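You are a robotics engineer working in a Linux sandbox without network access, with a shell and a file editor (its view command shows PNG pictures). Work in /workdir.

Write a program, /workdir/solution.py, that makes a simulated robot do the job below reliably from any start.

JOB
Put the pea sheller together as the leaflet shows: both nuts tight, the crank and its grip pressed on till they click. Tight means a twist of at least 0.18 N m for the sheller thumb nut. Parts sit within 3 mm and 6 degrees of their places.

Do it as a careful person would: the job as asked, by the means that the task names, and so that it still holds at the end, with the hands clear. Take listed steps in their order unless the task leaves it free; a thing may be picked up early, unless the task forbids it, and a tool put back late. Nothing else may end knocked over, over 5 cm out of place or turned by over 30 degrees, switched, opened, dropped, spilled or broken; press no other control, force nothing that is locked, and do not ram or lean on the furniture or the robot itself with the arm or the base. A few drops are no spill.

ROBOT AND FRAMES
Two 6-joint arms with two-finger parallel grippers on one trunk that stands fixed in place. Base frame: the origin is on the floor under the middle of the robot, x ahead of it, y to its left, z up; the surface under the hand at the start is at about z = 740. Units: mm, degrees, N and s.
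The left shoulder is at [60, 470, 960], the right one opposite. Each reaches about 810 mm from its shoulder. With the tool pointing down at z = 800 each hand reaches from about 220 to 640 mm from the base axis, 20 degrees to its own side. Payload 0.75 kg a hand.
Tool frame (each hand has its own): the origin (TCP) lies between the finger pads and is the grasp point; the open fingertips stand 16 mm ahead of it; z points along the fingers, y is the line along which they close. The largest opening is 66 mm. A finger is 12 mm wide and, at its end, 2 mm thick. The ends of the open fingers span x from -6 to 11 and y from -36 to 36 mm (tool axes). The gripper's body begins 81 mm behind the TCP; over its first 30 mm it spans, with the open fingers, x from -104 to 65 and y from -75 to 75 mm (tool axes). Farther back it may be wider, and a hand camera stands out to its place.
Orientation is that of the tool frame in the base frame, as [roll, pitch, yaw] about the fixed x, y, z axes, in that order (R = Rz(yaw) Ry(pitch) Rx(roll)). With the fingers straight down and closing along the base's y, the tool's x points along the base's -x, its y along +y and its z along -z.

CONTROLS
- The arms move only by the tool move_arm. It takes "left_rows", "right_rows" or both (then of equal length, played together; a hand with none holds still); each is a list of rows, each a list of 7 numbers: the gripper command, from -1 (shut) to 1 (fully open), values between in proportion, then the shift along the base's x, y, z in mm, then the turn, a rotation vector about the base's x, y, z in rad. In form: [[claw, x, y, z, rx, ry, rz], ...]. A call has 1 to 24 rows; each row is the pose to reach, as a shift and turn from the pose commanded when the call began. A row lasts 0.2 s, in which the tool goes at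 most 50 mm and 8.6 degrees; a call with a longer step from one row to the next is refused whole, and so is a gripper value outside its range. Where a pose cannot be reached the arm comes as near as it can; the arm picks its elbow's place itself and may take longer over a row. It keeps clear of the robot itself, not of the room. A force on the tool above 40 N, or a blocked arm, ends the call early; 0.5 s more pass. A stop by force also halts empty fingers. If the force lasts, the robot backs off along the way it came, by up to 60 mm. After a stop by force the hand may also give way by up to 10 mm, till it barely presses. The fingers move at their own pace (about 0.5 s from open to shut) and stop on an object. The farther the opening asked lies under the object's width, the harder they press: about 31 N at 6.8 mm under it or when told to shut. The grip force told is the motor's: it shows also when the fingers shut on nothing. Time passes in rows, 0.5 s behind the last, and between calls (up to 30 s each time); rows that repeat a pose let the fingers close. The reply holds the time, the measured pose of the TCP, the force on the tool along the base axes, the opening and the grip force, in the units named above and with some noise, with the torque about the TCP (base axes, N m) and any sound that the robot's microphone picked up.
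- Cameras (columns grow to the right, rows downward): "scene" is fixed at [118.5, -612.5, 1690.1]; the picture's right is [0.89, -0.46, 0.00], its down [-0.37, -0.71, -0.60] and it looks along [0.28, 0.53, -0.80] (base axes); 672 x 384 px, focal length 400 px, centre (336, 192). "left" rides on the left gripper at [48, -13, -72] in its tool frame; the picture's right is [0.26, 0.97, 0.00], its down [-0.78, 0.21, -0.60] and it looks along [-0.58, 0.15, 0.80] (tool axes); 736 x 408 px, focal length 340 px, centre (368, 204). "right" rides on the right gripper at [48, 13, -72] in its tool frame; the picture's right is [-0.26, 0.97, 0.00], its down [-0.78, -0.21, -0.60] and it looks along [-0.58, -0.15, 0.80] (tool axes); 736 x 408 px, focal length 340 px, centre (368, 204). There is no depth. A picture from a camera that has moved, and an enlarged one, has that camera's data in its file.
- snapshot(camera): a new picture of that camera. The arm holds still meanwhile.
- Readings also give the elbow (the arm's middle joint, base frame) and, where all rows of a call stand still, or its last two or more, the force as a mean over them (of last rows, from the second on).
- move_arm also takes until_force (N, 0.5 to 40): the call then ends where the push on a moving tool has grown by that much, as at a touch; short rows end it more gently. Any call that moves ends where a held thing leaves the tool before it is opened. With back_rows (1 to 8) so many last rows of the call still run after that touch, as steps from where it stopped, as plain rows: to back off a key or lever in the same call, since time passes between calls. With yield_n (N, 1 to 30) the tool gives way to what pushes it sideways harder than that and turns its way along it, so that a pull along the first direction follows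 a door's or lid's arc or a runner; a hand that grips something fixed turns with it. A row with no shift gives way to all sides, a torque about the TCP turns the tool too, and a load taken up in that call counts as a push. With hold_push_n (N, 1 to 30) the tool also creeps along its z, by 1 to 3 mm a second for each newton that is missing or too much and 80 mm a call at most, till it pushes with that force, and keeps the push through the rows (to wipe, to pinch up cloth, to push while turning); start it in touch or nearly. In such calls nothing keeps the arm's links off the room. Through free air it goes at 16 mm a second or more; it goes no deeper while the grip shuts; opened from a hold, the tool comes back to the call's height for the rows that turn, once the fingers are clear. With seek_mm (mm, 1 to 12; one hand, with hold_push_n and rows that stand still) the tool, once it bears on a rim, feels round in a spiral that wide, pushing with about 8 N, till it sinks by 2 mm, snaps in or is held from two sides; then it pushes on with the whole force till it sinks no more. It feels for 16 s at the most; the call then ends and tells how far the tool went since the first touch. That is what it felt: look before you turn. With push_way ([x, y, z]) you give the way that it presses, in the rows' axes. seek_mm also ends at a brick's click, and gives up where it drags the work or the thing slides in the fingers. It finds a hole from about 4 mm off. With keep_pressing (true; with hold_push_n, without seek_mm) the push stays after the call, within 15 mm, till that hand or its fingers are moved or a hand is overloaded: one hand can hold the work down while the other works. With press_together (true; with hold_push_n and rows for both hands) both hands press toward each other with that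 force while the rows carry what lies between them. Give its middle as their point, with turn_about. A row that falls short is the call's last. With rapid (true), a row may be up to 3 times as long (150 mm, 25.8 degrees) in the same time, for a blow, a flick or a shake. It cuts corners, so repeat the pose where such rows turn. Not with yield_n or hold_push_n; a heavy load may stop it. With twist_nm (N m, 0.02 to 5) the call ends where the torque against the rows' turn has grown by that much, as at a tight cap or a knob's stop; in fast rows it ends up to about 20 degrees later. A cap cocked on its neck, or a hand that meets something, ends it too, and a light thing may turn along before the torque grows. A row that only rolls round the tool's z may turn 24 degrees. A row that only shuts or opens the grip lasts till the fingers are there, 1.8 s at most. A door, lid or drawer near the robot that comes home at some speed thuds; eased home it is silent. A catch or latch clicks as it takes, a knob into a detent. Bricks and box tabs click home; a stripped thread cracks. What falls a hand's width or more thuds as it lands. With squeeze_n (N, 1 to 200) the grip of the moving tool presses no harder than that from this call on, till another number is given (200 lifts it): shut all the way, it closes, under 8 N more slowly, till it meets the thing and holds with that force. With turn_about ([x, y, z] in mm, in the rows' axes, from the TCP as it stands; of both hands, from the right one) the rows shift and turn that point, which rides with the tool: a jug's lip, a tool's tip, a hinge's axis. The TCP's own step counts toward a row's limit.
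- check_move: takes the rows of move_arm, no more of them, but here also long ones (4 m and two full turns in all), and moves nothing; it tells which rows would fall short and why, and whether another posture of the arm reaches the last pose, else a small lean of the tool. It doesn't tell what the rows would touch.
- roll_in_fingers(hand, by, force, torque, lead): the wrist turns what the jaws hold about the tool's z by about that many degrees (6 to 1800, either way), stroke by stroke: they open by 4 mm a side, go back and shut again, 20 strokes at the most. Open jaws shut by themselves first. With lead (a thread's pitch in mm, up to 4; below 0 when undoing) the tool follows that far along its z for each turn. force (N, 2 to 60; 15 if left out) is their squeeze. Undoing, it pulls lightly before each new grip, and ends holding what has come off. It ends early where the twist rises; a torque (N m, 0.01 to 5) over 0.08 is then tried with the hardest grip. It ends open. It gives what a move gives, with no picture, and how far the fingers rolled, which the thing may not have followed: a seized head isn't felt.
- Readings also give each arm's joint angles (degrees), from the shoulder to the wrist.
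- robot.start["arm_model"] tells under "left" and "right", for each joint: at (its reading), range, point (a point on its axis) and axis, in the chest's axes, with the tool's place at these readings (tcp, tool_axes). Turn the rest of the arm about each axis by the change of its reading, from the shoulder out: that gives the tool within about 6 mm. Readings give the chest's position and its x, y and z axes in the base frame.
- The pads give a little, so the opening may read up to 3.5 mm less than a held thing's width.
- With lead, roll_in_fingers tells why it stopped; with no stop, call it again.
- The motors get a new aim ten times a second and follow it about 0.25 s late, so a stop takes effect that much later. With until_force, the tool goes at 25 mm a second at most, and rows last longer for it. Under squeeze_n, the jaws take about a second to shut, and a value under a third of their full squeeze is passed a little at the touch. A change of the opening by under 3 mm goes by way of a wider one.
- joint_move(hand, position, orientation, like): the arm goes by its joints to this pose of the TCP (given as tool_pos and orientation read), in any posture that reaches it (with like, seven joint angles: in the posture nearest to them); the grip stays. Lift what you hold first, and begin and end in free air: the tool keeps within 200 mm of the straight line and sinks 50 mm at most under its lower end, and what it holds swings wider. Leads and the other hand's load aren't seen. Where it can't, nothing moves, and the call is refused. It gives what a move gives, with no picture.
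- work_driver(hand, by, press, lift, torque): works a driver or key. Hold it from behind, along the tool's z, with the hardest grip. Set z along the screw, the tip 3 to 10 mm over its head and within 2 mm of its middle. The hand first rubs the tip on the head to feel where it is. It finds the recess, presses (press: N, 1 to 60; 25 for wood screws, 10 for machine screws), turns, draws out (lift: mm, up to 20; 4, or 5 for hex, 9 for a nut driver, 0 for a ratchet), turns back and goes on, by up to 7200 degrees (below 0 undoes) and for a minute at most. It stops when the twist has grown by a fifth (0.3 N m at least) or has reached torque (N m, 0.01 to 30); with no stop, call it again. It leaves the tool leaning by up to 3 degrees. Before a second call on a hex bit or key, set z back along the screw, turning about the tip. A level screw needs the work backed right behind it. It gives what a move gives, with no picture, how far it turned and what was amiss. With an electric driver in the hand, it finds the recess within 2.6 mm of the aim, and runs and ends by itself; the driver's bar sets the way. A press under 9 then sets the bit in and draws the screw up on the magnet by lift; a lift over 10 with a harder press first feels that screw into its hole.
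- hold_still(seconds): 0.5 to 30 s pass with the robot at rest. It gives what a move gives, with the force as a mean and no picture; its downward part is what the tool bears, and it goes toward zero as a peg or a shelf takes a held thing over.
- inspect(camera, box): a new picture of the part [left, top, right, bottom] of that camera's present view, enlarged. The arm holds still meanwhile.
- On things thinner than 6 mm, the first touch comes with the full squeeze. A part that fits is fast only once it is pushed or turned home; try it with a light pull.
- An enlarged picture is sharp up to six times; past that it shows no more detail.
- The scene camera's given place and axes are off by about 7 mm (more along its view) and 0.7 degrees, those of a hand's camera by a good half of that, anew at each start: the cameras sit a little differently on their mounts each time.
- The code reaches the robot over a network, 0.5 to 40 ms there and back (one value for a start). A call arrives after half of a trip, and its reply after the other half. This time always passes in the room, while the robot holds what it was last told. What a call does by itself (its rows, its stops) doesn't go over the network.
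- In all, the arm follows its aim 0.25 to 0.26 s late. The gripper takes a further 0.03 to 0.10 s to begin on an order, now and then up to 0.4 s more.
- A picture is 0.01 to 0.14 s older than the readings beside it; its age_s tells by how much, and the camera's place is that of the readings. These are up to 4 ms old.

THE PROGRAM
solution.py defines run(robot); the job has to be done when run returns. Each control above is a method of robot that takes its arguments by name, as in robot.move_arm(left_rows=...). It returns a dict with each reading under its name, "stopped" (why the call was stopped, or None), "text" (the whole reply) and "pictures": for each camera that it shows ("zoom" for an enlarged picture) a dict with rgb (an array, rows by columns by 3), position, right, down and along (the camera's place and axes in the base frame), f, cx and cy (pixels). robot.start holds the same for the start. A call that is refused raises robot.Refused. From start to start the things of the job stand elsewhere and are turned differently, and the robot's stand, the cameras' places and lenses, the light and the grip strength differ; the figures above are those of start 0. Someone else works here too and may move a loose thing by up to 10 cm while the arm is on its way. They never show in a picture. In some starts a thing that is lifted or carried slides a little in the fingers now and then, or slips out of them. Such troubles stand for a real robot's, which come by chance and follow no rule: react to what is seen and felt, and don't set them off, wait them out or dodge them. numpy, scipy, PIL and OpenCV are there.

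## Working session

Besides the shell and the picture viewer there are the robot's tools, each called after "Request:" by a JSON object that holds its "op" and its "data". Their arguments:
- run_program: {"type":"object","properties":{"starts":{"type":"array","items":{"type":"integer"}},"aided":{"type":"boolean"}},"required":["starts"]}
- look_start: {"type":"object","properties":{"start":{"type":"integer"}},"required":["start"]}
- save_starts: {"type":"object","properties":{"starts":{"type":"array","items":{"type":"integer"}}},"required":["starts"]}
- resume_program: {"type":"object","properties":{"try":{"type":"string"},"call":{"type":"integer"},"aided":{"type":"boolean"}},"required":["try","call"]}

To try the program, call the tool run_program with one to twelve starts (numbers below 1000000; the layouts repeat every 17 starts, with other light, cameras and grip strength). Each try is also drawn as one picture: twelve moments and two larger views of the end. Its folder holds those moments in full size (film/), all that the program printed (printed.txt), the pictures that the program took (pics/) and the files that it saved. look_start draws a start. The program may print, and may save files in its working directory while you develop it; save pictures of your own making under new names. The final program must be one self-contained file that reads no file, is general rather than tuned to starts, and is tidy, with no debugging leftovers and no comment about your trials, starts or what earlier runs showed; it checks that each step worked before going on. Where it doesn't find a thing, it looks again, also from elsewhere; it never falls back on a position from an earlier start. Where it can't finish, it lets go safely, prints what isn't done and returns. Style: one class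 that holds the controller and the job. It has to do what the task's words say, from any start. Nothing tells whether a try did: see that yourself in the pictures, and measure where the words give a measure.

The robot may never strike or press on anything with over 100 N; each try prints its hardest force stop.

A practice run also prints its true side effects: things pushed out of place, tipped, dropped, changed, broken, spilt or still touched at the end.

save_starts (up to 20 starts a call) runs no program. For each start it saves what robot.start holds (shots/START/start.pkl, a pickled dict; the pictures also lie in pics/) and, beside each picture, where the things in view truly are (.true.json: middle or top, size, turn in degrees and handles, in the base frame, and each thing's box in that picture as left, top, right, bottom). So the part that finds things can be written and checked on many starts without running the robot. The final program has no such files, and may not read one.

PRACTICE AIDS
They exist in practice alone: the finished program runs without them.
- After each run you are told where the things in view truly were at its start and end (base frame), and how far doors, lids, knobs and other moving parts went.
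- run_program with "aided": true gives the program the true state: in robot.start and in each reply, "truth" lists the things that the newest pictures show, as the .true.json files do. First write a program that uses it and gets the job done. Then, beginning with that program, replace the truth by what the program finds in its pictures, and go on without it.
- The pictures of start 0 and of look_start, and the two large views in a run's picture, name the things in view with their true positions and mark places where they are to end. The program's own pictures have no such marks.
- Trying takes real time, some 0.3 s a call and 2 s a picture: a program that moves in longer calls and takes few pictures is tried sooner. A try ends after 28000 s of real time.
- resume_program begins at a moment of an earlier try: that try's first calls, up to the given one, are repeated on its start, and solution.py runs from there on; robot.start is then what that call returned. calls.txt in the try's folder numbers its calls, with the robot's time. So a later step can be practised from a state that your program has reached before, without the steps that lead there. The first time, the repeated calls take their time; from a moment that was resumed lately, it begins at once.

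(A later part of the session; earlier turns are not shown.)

```bash
cd /workdir && cat src/j_job.py; cat dev/dbg.py dev/e6.py dev/e13.py dev/off.py dev/sh.py dev/sub.py
```

```text
    # ------------------------------------------------------------ bringing the frame within reach

    def berth(self):
        """Where the frame should stand: both studs under a hand that points straight down, the crank's side free."""
        boards = [self.furniture[arm.name + " board"] for arm in self.arms]
        middle = np.mean([place[1, 3] for _, place in boards])
        facing = 90 * np.sign(heading(self.frame[:3, 0]))
        nuts = np.mean([thing.centre for thing in self.things if thing.kind is NUT] or [self.arms[0].shoulder], axis=0)
        nearer = min(self.arms, key=lambda arm: np.linalg.norm(arm.shoulder - nuts))

        def cost(place):
            studs = apply(place, [(x, 20, 0) for x in (-62, 62)])
            excess = {arm: np.maximum(np.linalg.norm((studs - arm.shoulder)[:, :2], axis=1) - 535, 0) for arm in self.arms}
            outline = apply(place, [(x, y, 5) for x, y in [*itertools.product((-85, 85), (-105, 105)), (150, 0)]])
            return (np.sum(np.min(list(excess.values()), axis=0) ** 2) / 10 + min(excess[nearer].max(), 60) + abs(place[1, 3]) / 10
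                    + 500 * (self.room(outline[None], np.zeros(5), boards)[0] < 2) + 3 * max(abs(wrapped(heading(place[:3, 0]) - facing)) - 12, 0)
                    + 30 * (place is not self.frame))

        x = max(self.top[0, 0] + 85, 345)
        return min([self.frame] + [pose((x, middle + y, self.table), turn(Z, facing)) for y in range(-75, 76, 5)], key=cost)

    def towing(self, arm, frames):
        """Ways for an arm to keep hold of a guide pin while the frame takes those poses: cost and tool poses."""
        turns = frames[:, :3, :3] @ frames[0, :3, :3].T
        tools = []
        x = 62 * arm.side * np.sign(frames[-1, 1, 0])
        for y, follows, yaw, tilt in itertools.product((-42, 42), (0, 1), range(0, 360, 20), range(-45, 46, 15)):
            rotations = (turns if follows else np.eye(3)[None]) @ turn(Z, yaw) @ turn(Y, 180 + tilt)
            tools.append(np.tile(np.eye(4), (len(frames), 1, 1)))
            tools[-1][:, :3, :3], tools[-1][:, :3, 3] = rotations, frames[:, :3] @ (x, y, 81, 1) - rotations @ (3.5, 0, 10)
        tools = np.array(tools)
        costs, joints = self.strain(arm, tools)
        costs = np.where(np.abs(np.diff(joints, axis=1)).max((1, 2)) < 15, costs.max(1), np.inf)
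        for k in (len(frames) - 1, len(frames) // 2, 0):
            self.frame, live = frames[k], np.isfinite(costs)
            costs[live] = np.maximum(costs[live], self.rate(arm, None, tools[live, k], 10, 0 * Z, 3))
        return [(costs[k], tools[k]) for k in np.argsort(costs)[:100] if np.isfinite(costs[k])]

    def tow_plan(self, goal):
        """Tool poses for both hands that slide the frame to the goal, or as far toward it as they can."""
        frames = np.array([self.frame, *self.between(self.frame, goal, 6)])
        left, right = self.arms
        while len(frames) > 2:
            pairs = itertools.product(self.towing(left, frames), self.towing(right, frames))
            for (_, ours), (_, theirs) in sorted(pairs, key=lambda pair: pair[0][0] + pair[1][0]):
                some = [0, len(frames) // 2, -1]
                if self.apart(*self.arm_balls(left, left.inverse(ours[some]), 16), right, right.inverse(theirs[some]), 16).min() > 35:
                    return frames, {left: ours, right: theirs}
            frames = frames[:len(frames) // 2 + 1]
        raise Setback("the hands can't both reach the frame")

    def tow(self, goal):
        """Slides the frame over the table with a hand on a guide pin at each side."""
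        frames, paths = self.tow_plan(goal)
        for arm, tools in paths.items():
            self.fingers(arm, 16)
            self.travel(arm, arm.inverse(tools[0] @ pose((0, 0, -STANDOFF))))
            self.reach_in(arm, self.check_frame(arm) @ inv(frames[0]) @ tools[0])
        try:
            for arm in self.arms:
                self.fingers(arm, 0)
            if any(abs(arm.width - 5.2) > 2.5 for arm in self.arms):
                raise Setback("a hand missed its pin")
            before = [apply(arm.tool, (3.5, 0, 10)) for arm in self.arms]
            self.doubt_frame(3, 6)
            self.play({arm: arm.aims(arm.inverse(tools))[0] for arm, tools in paths.items()}, 0.15)
            lags = {arm: np.clip((tools[-1] - arm.tool)[:3, 3] * (1, 1, 0), -12, 12) for arm, tools in paths.items()}
            self.play({arm: arm.aims(arm.inverse(shifted(paths[arm][-1], lag))[None])[0] for arm, lag in lags.items()}, 0.1)
            after = [apply(arm.tool, (3.5, 0, 10)) for arm in self.arms]
            rotation = turn(Z, heading(after[1] - after[0]) - heading(before[1] - before[0]))
            self.frame = pose((np.mean(after, 0) - rotation @ np.mean(before, 0)) * (1, 1, 0), rotation) @ self.frame
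        finally:
            self.relax(*self.arms)
            for arm in self.arms:
                self.fingers(arm, 16)
            for arm in self.arms:
                self.back_off(arm)
        for arm in self.arms:
            self.check_frame(arm)

    def site_frame(self):
        """Clears the frame's way and draws it to where the hands can work on it from above."""
        for _ in range(16):
            goal = self.berth()
            if np.linalg.norm(offset(self.frame, goal) * (100, 100, 100, 1, 1, 1)) < 12:
                return
            lane = [(FRAME.shape, place) for place in self.between(self.frame, goal, 25)]
            in_way = [thing for thing in self.things if thing.seat is None
                      and self.room(thing.corners[None], np.zeros(len(thing.corners)), lane)[0] < 8]
            try:
                if in_way:
                    plan = self.prepare(in_way[0], keep_out=lane)
                    self.pick(in_way[0], plan)
                    self.put_down(plan.arm, plan.spot)
                else:
                    self.tow(goal)
            except Setback as setback:
                self.recover(setback)
        raise Setback("the frame couldn't be drawn within reach")

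    # ------------------------------------------------------------ tightening a nut

    def over_nut(self, arm, place, height, wrist):
        """The tool pose that pinches a nut from straight above, at that height over its place and that wrist angle."""
        tool = pose(apply(place, (0, 0, 11.3 + 9.2 + height)), np.diag([-1., 1, -1]))
        return tool @ spin(Z, wrist - arm.inverse(tool)[5]) @ pose((-1, 0, 0))

    def tighten(self, seat):
        """Screws a nut down, stroke by stroke, till it withstands the twist twice running; gives the arm used."""
        place = self.frame @ seat.place
        arm = min(self.arms, key=lambda arm: self.strain(arm, self.over_nut(arm, place, STANDOFF, 0)[None])[0][0])
        self.park(self.other(arm))
        self.fingers(arm, NUT_OPENING)
        self.travel(arm, arm.inverse(self.over_nut(arm, place, 35, -STROKE / 2)))
        place = self.check_frame(arm) @ seat.place
        height, firm = seat.proud, False
        self.reach_in(arm, self.over_nut(arm, place, height, -STROKE / 2))
        try:
            for _ in range(14):
                self.fingers(arm, 0)
                if abs(arm.width - 25.5) > 3:
                    raise Setback("the fingers didn't close on the thumb nut as they should")
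                before = arm.joints[5]
                if firm:
                    if self.roll(arm, 30, 2.5, twist_nm=TWIST) or self.reply[arm.name + "_moment"][2] > TWIST:
                        return arm
                    firm = False
                else:
                    firm = (self.roll(arm, STROKE / 2 - before, sink=1.0, twist_nm=0.8 * TWIST)
                            or self.reply[arm.name + "_moment"][2] > 0.8 * TWIST)
                height = max(height - (arm.joints[5] - before) / 360, 0)
                if firm:
                    self.relax(arm)
                self.fingers(arm, NUT_OPENING)
                self.settle(arm, self.over_nut(arm, place, height, arm.joints[5]), across=2.5, along=5, degrees=4, tries=2)
                self.roll(arm, -STROKE / 2 - arm.joints[5])
                self.settle(arm, self.over_nut(arm, place, height, arm.joints[5]), across=1.3, along=2.2, degrees=2.5, tries=4)
            raise Setback("the thumb nut doesn't get tight")
        finally:
            self.relax(arm)
            self.fingers(arm, NUT_OPENING)
            self.back_off(arm)
            self.doubt_frame(1, 2)

    # ------------------------------------------------------------ pressing a part on

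    def press_home(self, arm, tool, way):
        """Pushes the load on toward a tool pose, a little harder each time, till it clicks."""
        for beyond in range(0, 31, 3):
            self.follow(arm, arm.inverse(shifted(tool, beyond * way)), 0.12, free=False)
            if "click" in self.reply["text"]:
                break
        self.doubt_frame(2, 4)

    def sight_crank(self, arm, seen):
        """The crank turns with its roller: moves its seat and that of its grip to where it is seen to hang."""
        (crank,), (grip,) = self.steps[-2:]
        crank.thing.pose = place = seen @ crank.place
        view = self.close_up(arm, crank.thing)
        others = self.bodies([crank.thing]) + ([] if arm.load is None else [(arm.load.shape, arm.tool @ arm.hold)])
        fits = [view.fit(CRANK.shape, place @ spin(Z, a), spread((0.3, 0.3, 6), (0.3, 0.3, 0.7)), others)
                for a in (0, -5, 5, -10, 10, -16, 16, -24, 24)]
        best = max(fits, key=lambda fit: fit.score)
        if best.score > 0.45 and best.length > 40:
            change = crank.place @ pose(rotation=rot(offset(place, best.pose)[2] * Z)) @ inv(crank.place)
            crank.place, grip.place = change @ crank.place, change @ grip.place
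        return best

    # ------------------------------------------------------------ the job

    def mount(self, arm, seat):
        """Sets the load in its seat and lets go."""
        thing = arm.load
        stages = [left for left in seat.mouth - np.array([6, 13, 30, 50, 68]) if left > seat.proud + 3]
        tool = self.insert(arm, seat, stages + [seat.proud - 0.5])
        if seat.kind in (CRANK, GRIP):
            self.press_home(arm, tool, self.frame[:3, :3] @ seat.way)
        self.release(arm, 2.5)
        thing.seat, seat.thing = seat, thing
        if seat.kind is NUT:
            arm = self.tighten(seat)
        self.misfit(arm, seat)

    def fit_part(self, seat, moves):
        """Makes one move with a part for that seat: into the seat, or to a spot from which it can get there."""
        loose = [thing for thing in self.things if thing.kind is seat.kind and thing.seat is None]
        if not loose:
            return self.search()
        thing = min(loose, key=lambda thing: np.linalg.norm(thing.centre - (self.frame @ seat.place)[:3, 3]))
        plan = self.prepare(thing, goal=self.seat_costs(thing, seat), patience=4 + 3 * moves)
        self.mishaps.append((plan.arm, plan.tool))
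        self.pick(thing, plan)
        self.mishaps.pop()
        if plan.spot is None:
            self.mount(plan.arm, seat)
        else:
            self.put_down(plan.arm, plan.spot)

    def recover(self, setback):
        """Frees the hands, makes sure of the frame, and looks for what got lost."""
        print("setback:", setback)
        try:
            for arm in self.arms:
                if arm.load is not None:
                    self.set_aside(arm)
            arm = min(self.arms, key=lambda arm: np.linalg.norm((arm.tool - self.frame)[:3, 3]))
            self.park(self.other(arm))
            self.fingers(arm, OPENING)
            self.find_frame(arm)
            self.search()
        except Setback as another:
            print("setback:", another)

    def install(self, seat):
        for moves in range(12):
            try:
                self.fit_part(seat, moves)
            except Setback as setback:
                self.recover(setback)
            if seat.thing is not None:
                return
        raise Setback("the %s couldn't be fitted" % seat.kind.name)
import pickle, time, traceback, sys
np.set_printoptions(precision=1,suppress=True,linewidth=200)
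OUT=open('o.txt','w')
class G: calls=0; job=None
def log(*a): print(*[round(float(x),2) if isinstance(x,(float,np.floating)) else x for x in a],file=OUT,flush=True)
DEG=np.array([57.3,57.3,57.3,1,1,1])
class Counted:
    def __init__(s,r): s.r=r; s.start=r.start; s.Refused=r.Refused
    def __getattr__(s,n):
        f=getattr(s.r,n)
        def g(**k): G.calls+=1; return f(**k)
        return g
def light(v): return dict(pic=dict(rgb=cv2.imencode('.jpg',v.rgb,[cv2.IMWRITE_JPEG_QUALITY,95,cv2.IMWRITE_JPEG_SAMPLING_FACTOR,cv2.IMWRITE_JPEG_SAMPLING_FACTOR_444])[1],f=v.f,cx=v.middle[0]+.5,cy=v.middle[1]+.5),camera=v.camera,tool=v.fingers[0][1],wood=v.wood)
MOVES=[]; SHOTS=[]
def wrap(name,after=None,before=None):
    f=getattr(PeaSheller,name)
    def g(self,*a,**k):
        x=before(self,*a,**k) if before else None
        r=f(self,*a,**k)
        if after: after(self,r,x,*a,**k)
        return r
    setattr(PeaSheller,name,g)
def now(j): return '[%d %.0fs]'%(G.calls,j.reply['t'])
def tilt(T): return round(angle(T[:3,2],Z),1)
def _f(j,r,x,arm,path,pace=1.0,free=True,**o): MOVES.append(dict(h=arm.name,q0=x[0],a0=x[1],sag=x[2],path=np.atleast_2d(path)[-2:],q1=arm.joints,a1=arm.aim.copy(),off=arm.offsets,free=free,load=arm.load.kind.name if arm.load else None,force=arm.force,t=j.reply['t'],call=G.calls))
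wrap('follow',_f,lambda j,arm,*a,**k:(arm.joints,arm.aim.copy(),arm.sag.copy()))
def _l(j,v,x,arm,point=None,field=None):
    fr=sys._getframe(2); by=[]
    while fr and len(by)<3:
        if fr.f_code.co_name not in ('g','close_up'): by.append(fr.f_code.co_name)
        fr=fr.f_back
    v.index=len(SHOTS); SHOTS.append(dict(light(v),h=arm.name,point=point,width=arm.width,t=j.reply['t'],call=G.calls,by=by,q=arm.told_joints,frame=j.frame,fits=[],hold=arm.hold,load=arm.load.kind.name if arm.load else None))
wrap('look',_l)
_fit=View.fit
NAMES={id(k.shape):k.name for k in KIT+[FRAME]}
def fit(self,shape,place,*a,**k):
    r=_fit(self,shape,place,*a,**k); G.fit=r; G.view=getattr(self,'index',None)
    if G.view is not None and G.view<len(SHOTS) and id(shape) in NAMES: SHOTS[G.view]['fits'].append((NAMES[id(shape)],place,r.pose,r.score,r.length))
    return r
View.fit=fit
def hook(name,fmt,before=None):
    if hasattr(PeaSheller,name): wrap(name,lambda j,r,x,*a,**k:log(now(j),name,*fmt(j,r,x,*a,**k)),before)
hook('prepare',lambda j,r,x,th,**k:(th.kind.name,r.arm.name,'at',th.centre,'moved',th.centre-x,'tilt',tilt(th.pose),'m',th.merit,'w',r.grasp.width,'way',r.grasp.tool[:3,2],'spot',None if r.spot is None else r.spot[:3,3],'v',len(SHOTS)-1),lambda j,th,**k:th.centre)
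hook('pick',lambda j,r,x,th,p:('width',p.arm.width,'fit',G.fit.score,G.fit.length,th.centre-x,'hold-nom',offset(inv(p.arm.hold),inv(inv(p.tool)@G.pose0))*DEG),lambda j,th,p:(setattr(G,'pose0',th.pose),th.centre)[1])
def _gd(j,arm,x):
    pad=pose((3.5,0,10)); return offset(pad,arm.hold@inv(x)@pad)*DEG
hook('gauge',lambda j,r,x,arm:(r.score,round(r.length),'d',_gd(j,arm,x),'w',arm.width,'v',len(SHOTS)-1),lambda j,arm:arm.hold)
wrap('sight_frame',lambda j,r,x,arm,*a,**k:log(now(j),'  sight',G.fit.score,round(G.fit.length),None if r is None else (offset(x,r)*DEG),'v',len(SHOTS)-1) if 'leaflet' in j.furniture else None,lambda j,*a,**k:j.frame)
if 0: hook('push',lambda j,r,x,arm,tool,way,most:('short',r,'err',(arm.tool-tool)[:3,3]@j.frame[:3,:3],offset(tool,arm.tool)[:3]*57.3,'F',arm.force,'calls',G.calls-x),lambda j,*a:G.calls)
wrap('settle',lambda j,r,x,arm,tool,spot=(0,0,10),*a,**k:log(now(j),'  settle',r,(apply(arm.tool,spot)-apply(tool,spot))@j.frame[:3,:3],offset(tool,arm.tool)[:3]*57.3,'n',G.calls-x) if arm.load or not r else None,lambda j,*a,**k:G.calls)
hook('misfit',lambda j,r,x,arm,seat:(seat.kind.name,*r,'v',len(SHOTS)-1))
hook('tow',lambda j,r,x,goal:('from',x[:3,3],heading(x[:3,0]),'goal',goal[:3,3],'got',j.frame[:3,3],heading(j.frame[:3,0])),lambda j,goal:j.frame)
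def _c(j,r,x,control,**k):
    extra=[l for l in r['text'].split('\n') if not l.startswith(('left_','right_','chest','t:','truth')) and 'joints allow' not in l]
    if extra: log(now(j),'!!',control,extra,[k for k in r if not k.startswith(('left','right','chest'))])
wrap('call',_c)
wrap('recover',before=lambda j,s:log(now(j),'SETBACK',s,'v',len(SHOTS)-1))
hook('feed',lambda j,r,x,arm,tool,way,stages:(r,(arm.tool-tool)[:3,3]@j.frame[:3,:3],offset(tool,arm.tool)[:3]*57.3,'calls',G.calls-x),lambda j,*a:G.calls)
hook('roll',lambda j,r,x,arm,deg,*a,**k:(round(deg),r,'J6',arm.joints[5],'at',apply(inv(j.frame),arm.tool[:3,3]),'tilt',180-tilt(arm.tool),'F',arm.force,'M',j.reply[arm.name+'_moment'],'w',arm.width,j.reply[arm.name+'_finger_force']) if deg>0 else ('back',arm.joints[5],apply(inv(j.frame),arm.tool[:3,3])))
hook('sight_crank',lambda j,r,x,arm,seen:(r.score,r.length,'pin at',j.steps[10][0].place[:3,3],offset(seen@j.steps[9][0].place,r.pose)*DEG,'v',len(SHOTS)-1))
def _p(j,r,x,arm,path,pace=1.0,free=True,**o):
    if getattr(G,'press',None) is not None: log(now(j),'   pressing',(arm.tool-G.press)[:3,3]@j.frame[:3,:3],offset(G.press,arm.tool)[:3]*57.3,'F',arm.force@j.frame[:3,:3],'w',arm.width)
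wrap('follow',_p)
wrap('press_home',lambda j,*a:setattr(G,'press',None),lambda j,arm,tool,way:(setattr(G,'press',tool),mark(j,'press')))
def dump(name,x): pickle.dump(x,open(name+".pkl","wb"))
SHAPES=dict(BOARD=BOARD,BOARD_RIM=BOARD_RIM,CRADLES=CRADLES,LEAFLET=LEAFLET)
def freeze(j):
    seats=[s for st in j.steps for s in st]
    th=[dict(name=t.kind.name,pose=t.pose,cov=t.covariance,merit=t.merit,support=t.support,sightings=t.sightings,seat=seats.index(t.seat) if t.seat else None,view=getattr(t.view,'index',None),pic=light(t.view) if t.view is not None and t.seat is None else None) for t in j.things]
    arms=[{k:(j.things.index(v) if k=='load' and v is not None else v) for k,v in vars(a).items()} for a in j.arms]
    furn={k:(next((n for n,x in SHAPES.items() if x is s),None) or [p.corners for p in s.solids],T) for k,(s,T) in j.furniture.items()}
    rest={k:v for k,v in vars(j).items() if k not in('robot','arms','things','furniture','steps','reply','mishaps')}
    return dict(places=[s.place for s in seats],things=th,arms=arms,furn=furn,rest=rest,calls=G.calls,t=j.reply['t'],start={k:(v if k!='pictures' else {n:dict(p,rgb=cv2.imencode('.png',p['rgb'])[1]) for n,p in v.items() if n!='scene'}) for k,v in j.robot.start.items() if k!='truth'} if G.first else None)
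def unshot(s):
    p=dict(s['pic']); p['rgb']=cv2.imdecode(p['rgb'],1); v=View(p,s['camera'],s['wood']); v.fingers=[(finger_shape(round(s.get('width',66),1)),s['tool'])]; return v
def thaw(robot,st,start):
    reply=robot.start; robot.start=dict(start,pictures={n:dict(p,rgb=cv2.imdecode(p['rgb'],1)) for n,p in start['pictures'].items()})
    j=PeaSheller(robot); vars(j).update(st['rest']); K={k.name:k for k in KIT}; seats=[s for x in j.steps for s in x]
    for t in st['things']:
        th=Thing(K[t['name']],t['pose'],t['cov'],unshot(t['pic']) if t['pic'] else None,t['merit'],t['support']); th.sightings=t['sightings']; j.things.append(th)
        if t['seat'] is not None: th.seat=seats[t['seat']]; th.seat.thing=th
    for a,d in zip(j.arms,st['arms']):
        vars(a).update(d); a.load=None if d['load'] is None else j.things[d['load']]
    j.furniture={k:(SHAPES[s] if isinstance(s,str) else Shape([Piece(c,[(c[0],c[1])]) for c in s],100),T) for k,(s,T) in st['furn'].items()}
    j.furniture['stand']=PeaSheller(robot).furniture['stand']; j.mishaps=[]
    for s,p in zip(seats,st.get('places',())): s.place=p
    j.reply=dict(reply,t=st['t']); G.calls=st['calls']; return j
G.first=True; STATES={}
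def mark(j,name):
    st=freeze(j)
    if G.first: STATES['start']=st['start']; G.first=False
    STATES[G.calls]=dict(st,name=name,start=None); log('=====',now(j),name,'cpu %.0f wall %.0f'%(time.process_time()-G.c0,time.time()-G.t0))
def begin(robot,resume=None):
    G.t0,G.c0=time.time(),time.process_time(); robot=Counted(robot)
    if resume:
        S=pickle.load(open('/workdir/runs/%s/states.pkl'%resume[0],'rb')); G.job=thaw(robot,S[resume[1]],S['start']); STATES['start']=S['start']; G.first=False
    else: G.job=PeaSheller(robot)
    return G.job
def finish(j):
    mark(j,'end'); dump('shots',SHOTS); dump('moves',MOVES); dump('states',STATES)
RESUME=('015_start0',568)
def run(robot):
    j=begin(robot,RESUME)
    try:
        if not RESUME: j.survey()
        mark(j,'surveyed'); log('missing',[k.name for k in j.missing()])
        if not RESUME or j.steps[0][0].thing is None: j.site_frame()
        for step in j.steps[:8]:
            for seat in step:
                if seat.thing is None: mark(j,seat.kind.name); j.install(seat)
        mark(j,'nuts')
    except Exception: log(traceback.format_exc())
    finish(j)
RESUME=('021_start0',599)
def run(robot):
    j=begin(robot,RESUME)
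    try:
        for seat in (j.steps[9][0],j.steps[10][0],j.steps[8][1]):
            if seat.kind is NUT: j.things.remove(max((t for t in j.things if t.kind is NUT),key=lambda t:t.pose[2,2]))
            mark(j,seat.kind.name); j.install(seat)
    except Exception: log(traceback.format_exc())
    finish(j)
exec(open('/workdir/dev/vis.py').read())
_d=open('/workdir/dev/dbg.py').read()
class G: calls=0; first=False
SHAPES=dict(BOARD=BOARD,BOARD_RIM=BOARD_RIM,CRADLES=CRADLES,LEAFLET=LEAFLET)
exec(_d[_d.index('def unshot'):_d.index('G.first=True; STATES')])
class R0: start={'t':0}
def state(run,call=None):
    S=load('/workdir/runs/'+run,'states')
    if call is None: print({k:v['name'] for k,v in S.items() if k!='start'}); call=max(k for k in S if k!='start')
    return thaw(R0(),S[call],S['start'])
def tilt(T): return round(angle(T[:3,2],Z),1)
# usage: sh.py run idx... ; draws last fit (red) and its start (green)
exec(open('/workdir/dev/vis.py').read())
KINDS['frame']=FRAME
ims=[]; args=sys.argv[1:]; sc=float(os.environ.get('SC',0.6)); nc=int(os.environ.get('NC',3))
for a in args:
    if not a.lstrip('-').isdigit(): S=load('runs/'+a,'shots'); continue
    s=S[int(a)]; v=shot(s); items=[]; txt='%s %s'%(a,s['by'][0])
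    if s['fits'] and not os.environ.get('RAW'):
        n,p0,p1,score,l=max(s['fits'],key=lambda f:f[3]); items=[(KINDS[n].shape,p1)]; txt+=' %s %.2f'%(n,score)
    ims.append(draw(v,items,sc=sc,txt=txt))
sheet(ims,nc)
def sub(p,*pairs):
    p='/workdir/'+p; s=open(p).read()
    for a,b in pairs:
        assert a in s,(p,a); s=s.replace(a,b)
    open(p,'w').write(s)
def cut(p,a,b,new):
    p='/workdir/'+p; s=open(p).read(); i=s.index(a); k=s.index(b,i+1) if b else len(s); open(p,'w').write(s[:i]+new+s[k:])
```

```bash
cd /workdir && ls runs | tail -8; ls runs/026_start0; grep -v "   sight" runs/026_start0/o.txt | grep -E "!!|roll|press|SETBACK|=====|prepare|misfit" | cut -c1-230 | head -100
```

```text
019_start0
020_start0
021_start0
022_start0
023_start0
024_start0
025_start0
026_start0
calls.txt
film
film.png
moves.pkl
o.txt
pics
printed.txt
shots.pkl
solution.py
states.pkl
===== [599 672s] crank cpu 0 wall 0
[602 677s] prepare crank right at [ 379.9 -376.2  763.6] moved [-0.4 -1.1 -0.6] tilt 0.3 m 0.75 w 24 way [ 0.5  0.  -0.9] spot [331.7 -86.4 740.4] v 0
[610 688s] SETBACK no clear way for the arm v 2
[624 716s] prepare crank right at [ 423.7 -336.1  763.9] moved [ 1.1 -1.6  1.2] tilt 0.6 m 0.77 w 24 way [-0.5  0.  -0.9] spot [370.6 -73.1 740.4] v 7
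[647 761s] prepare crank right at [383.1 -95.4 754.8] moved [ 0.2 -0.3  1.3] tilt 0.5 m 0.81 w 24 way [-0.5  0.  -0.9] spot [298.9 -75.1 740.4] v 11
[660 777s] SETBACK as it is held, the crank can't be set down there v 13
[674 792s] prepare crank right at [399.5 -88.9 754.8] moved [ 0.5 -0.5  1.4] tilt 1.0 m 0.69 w 24 way [-0.3  0.  -1. ] spot [ 318.3 -177.1  749.4] v 18
[692 822s] prepare crank left at [ 329.8 -199.2  764. ] moved [-0.6 -0.6  2.1] tilt 1.0 m 0.74 w 24 way [ 0.5  0.  -0.9] spot None v 22
===== [724 874s] press cpu 65 wall 335
[725 874s]    pressing [ 1.6  0.8 -0.9] [ 0.   0.2 -0.2] F [1.7 3.9 1.7] w 21.8
[726 875s]    pressing [-0.6  0.8 -0.9] [ 0.1  0.4 -0.2] F [4.6 2.8 2.3] w 21.8
[727 876s] !! move_arm ['heard: snap'] ['stopped', 'text', 't', 'heard', 'pictures']
[727 876s]    pressing [-2.2 -0.  -1.3] [-0.1  0.5 -0.5] F [10.4  4.2  4.3] w 21.8
[728 877s]    pressing [-2.5 -0.3 -1.1] [ 0.   0.5 -0.4] F [17.3  6.6  9.1] w 21.8
[729 878s]    pressing [-2.9 -1.  -1.2] [-0.1  0.5 -0.4] F [21.7  9.2 14.5] w 21.8
[730 878s]    pressing [-4.9 -1.3 -2.1] [-0.2  0.9 -0.4] F [24.5  9.7 12.6] w 21.9
[731 879s]    pressing [-7.1 -1.7 -3.1] [-0.1  1.2 -0.4] F [25.9 10.9 11.3] w 22.0
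[732 880s]    pressing [-10.4  -1.6  -4.3] [ 0.1  0.9 -0.5] F [20.6  7.3  7.8] w 22.6
[733 880s]    pressing [-14.4  -1.5  -4.9] [-0.1  1.  -0.5] F [20.3  7.9  5.9] w 22.1
[734 881s]    pressing [-15.3  -2.1  -4.7] [-0.2  1.1 -0.5] F [22.2  8.9  6.2] w 21.8
[735 882s]    pressing [-17.6  -3.7  -5.1] [-0.3  1.1 -0.3] F [27.8  9.4  9.7] w 21.8
[742 886s] misfit crank 0.65 1.78 1.61 v 29
===== [742 886s] crank grip cpu 66 wall 375
[746 896s] prepare crank grip right at [ 267.  -388.   760.4] moved [ 0.6  0.9 -0.1] tilt 0.3 m 0.77 w 19 way [-0.5  0.  -0.9] spot [487.8 -15.6 740.4] v 30
[771 933s] prepare crank grip left at [491.  -14.2 760.3] moved [ 0.6  1.8 -0. ] tilt 0.9 m 0.66 w 19 way [-0.7  0.  -0.7] spot None v 34
===== [792 960s] press cpu 79 wall 497
[793 961s]    pressing [ 2.7  1.  -0.5] [-0.1 -0.3 -0.6] F [3.2 1.9 0.7] w 17.9
[794 962s]    pressing [-1.1  1.7 -1. ] [-0.1 -0.3 -0.4] F [2.7 3.5 1.9] w 17.9
[795 962s] !! move_arm ['heard: snap'] ['stopped', 'text', 't', 'heard', 'pictures']
[795 962s]    pressing [-2.6  1.8 -1.4] [-0.1 -0.3 -0.5] F [3.  2.3 0.2] w 17.9
[796 963s]    pressing [-2.9  1.2 -1.7] [-0.  -0.4 -0.3] F [9.2 4.5 2.4] w 17.9
[797 964s]    pressing [-3.2 -0.3 -1.9] [-0.  -0.6  0.1] F [14.1  6.3  6.3] w 17.9
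[798 964s]    pressing [-3.8 -1.6 -1.9] [ 0.  -0.5  0.3] F [18.9  5.4  7.1] w 17.9
[799 965s]    pressing [-4.2 -2.5 -2. ] [ 0.1 -0.5  0.3] F [20.8  6.3  7.9] w 17.9
[800 966s]    pressing [-5.8 -4.1 -2.9] [ 0.2 -0.6  0.3] F [23.3  6.3  9.4] w 18.0
[801 967s]    pressing [-6.1 -4.4 -3.1] [ 0.2 -0.7  0.3] F [30.2  8.6 14.4] w 18.0
[802 967s]    pressing [-7.4 -4.6 -3.7] [ 0.2 -0.8  0.1] F [31.   9.9 14.3] w 18.1
[803 968s]    pressing [-12.8  -4.2  -4.8] [ 0.1 -0.9 -0.1] F [26.   7.5 11.1] w 17.9
[810 972s] misfit crank grip 0.62 3.13 0.76 v 42
===== [810 972s] thumb nut cpu 79 wall 542
[813 979s] prepare thumb nut left at [490.1 173.9 753.9] moved [ 1.2 -0.2  0.1] tilt 90.9 m 0.77 w 26.6 way [-1.  0. -0.] spot [426.2 342.8 762.9] v 43
[834 1003s] SETBACK the thumb nut isn't where it was v 47
[860 1025s] prepare thumb nut left at [463.5 238.7 758.1] moved [ 0.8  0.1 -0.1] tilt 1.0 m 0.82 w 26.6 way [ 0.  0. -1.] spot None v 68
[892 1062s] roll 310 False J6 154.56 at [ 62.2  19.7 173. ] tilt 0.7 F [ 0.7 -0.3  3.3] M [-0.19, 0.04, 0.03] w 24.9 30.8
[894 1066s] roll back -154.14 [ 67.   21.4 165. ]
[899 1073s] roll 309 False J6 154.41 at [ 62.2  19.7 172.5] tilt 0.4 F [ 0.9 -0.9  2.2] M [0.14, -0.03, 0.04] w 25.3 31.5
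[901 1077s] roll back -154.38 [ 63.1  20.7 168.8]
[906 1084s] roll 309 False J6 154.64 at [ 62.5  20.  172.5] tilt 0.4 F [ 4.3 -5.5  0.2] M [0.11, 0.05, 0.02] w 25.4 30.8
[909 1089s] roll back -154.42 [ 63.   20.1 174.2]
[911 1093s] roll 310 False J6 154.1 at [ 62.7  20.6 173.8] tilt 0.6 F [ 0.9 -0.2 -0.7] M [0.11, 0.08, -0.01] w 25.4 31.4
[913 1097s] roll back -154.12 [ 63.2  21.2 171.5]
[915 1102s] roll 310 False J6 154.59 at [ 63.   21.2 171.3] tilt 0.7 F [-0.7  1.8 -1.9] M [0.06, -0.02, 0.0] w 25.7 30.8
[917 1106s] roll back -154.49 [ 62.4  21.1 171.1]
[919 1110s] roll 310 False J6 154.59 at [ 62.6  20.4 170.5] tilt 0.6 F [ 0.8 -0.4 -1.3] M [0.0, 0.05, 0.01] w 25.3 31.1
[921 1115s] roll back -154.66 [ 62.7  19.9 169.5]
[923 1119s] roll 310 False J6 154.29 at [ 62.6  20.3 169.5] tilt 0.6 F [-0.1 -1.3 -4.6] M [-0.14, 0.0, 0.05] w 24.8 30.9
[925 1123s] roll back -154.34 [ 63.   19.8 168.6]
[927 1126s] !! move_arm ['stopped in row 5 (left hand): the torque grew by the amount asked; the commanded pose is now the measured one'] ['stopped', 'text', 't', 'stopped in row 5 (left hand)', 'pictures']
[927 1126s] roll 310 True J6 -92.06 at [ 60.5  22.8 168.6] tilt 0.6 F [ 0.  -3.1 -0.9] M [0.16, 0.29, -0.11] w 25.3 31.3
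[931 1129s] roll back -155.25 [ 64.6  18.2 169.6]
[937 1138s] roll 30 False J6 -126.9 at [ 60.   21.  169.1] tilt 0.7 F [ 1.1 -5.5  0.4] M [0.12, 0.09, 0.27] w 25.4 31.0
[943 1142s] misfit thumb nut 0.64 0.6 2.89 v 75
===== [943 1142s] end cpu 99 wall 877
```

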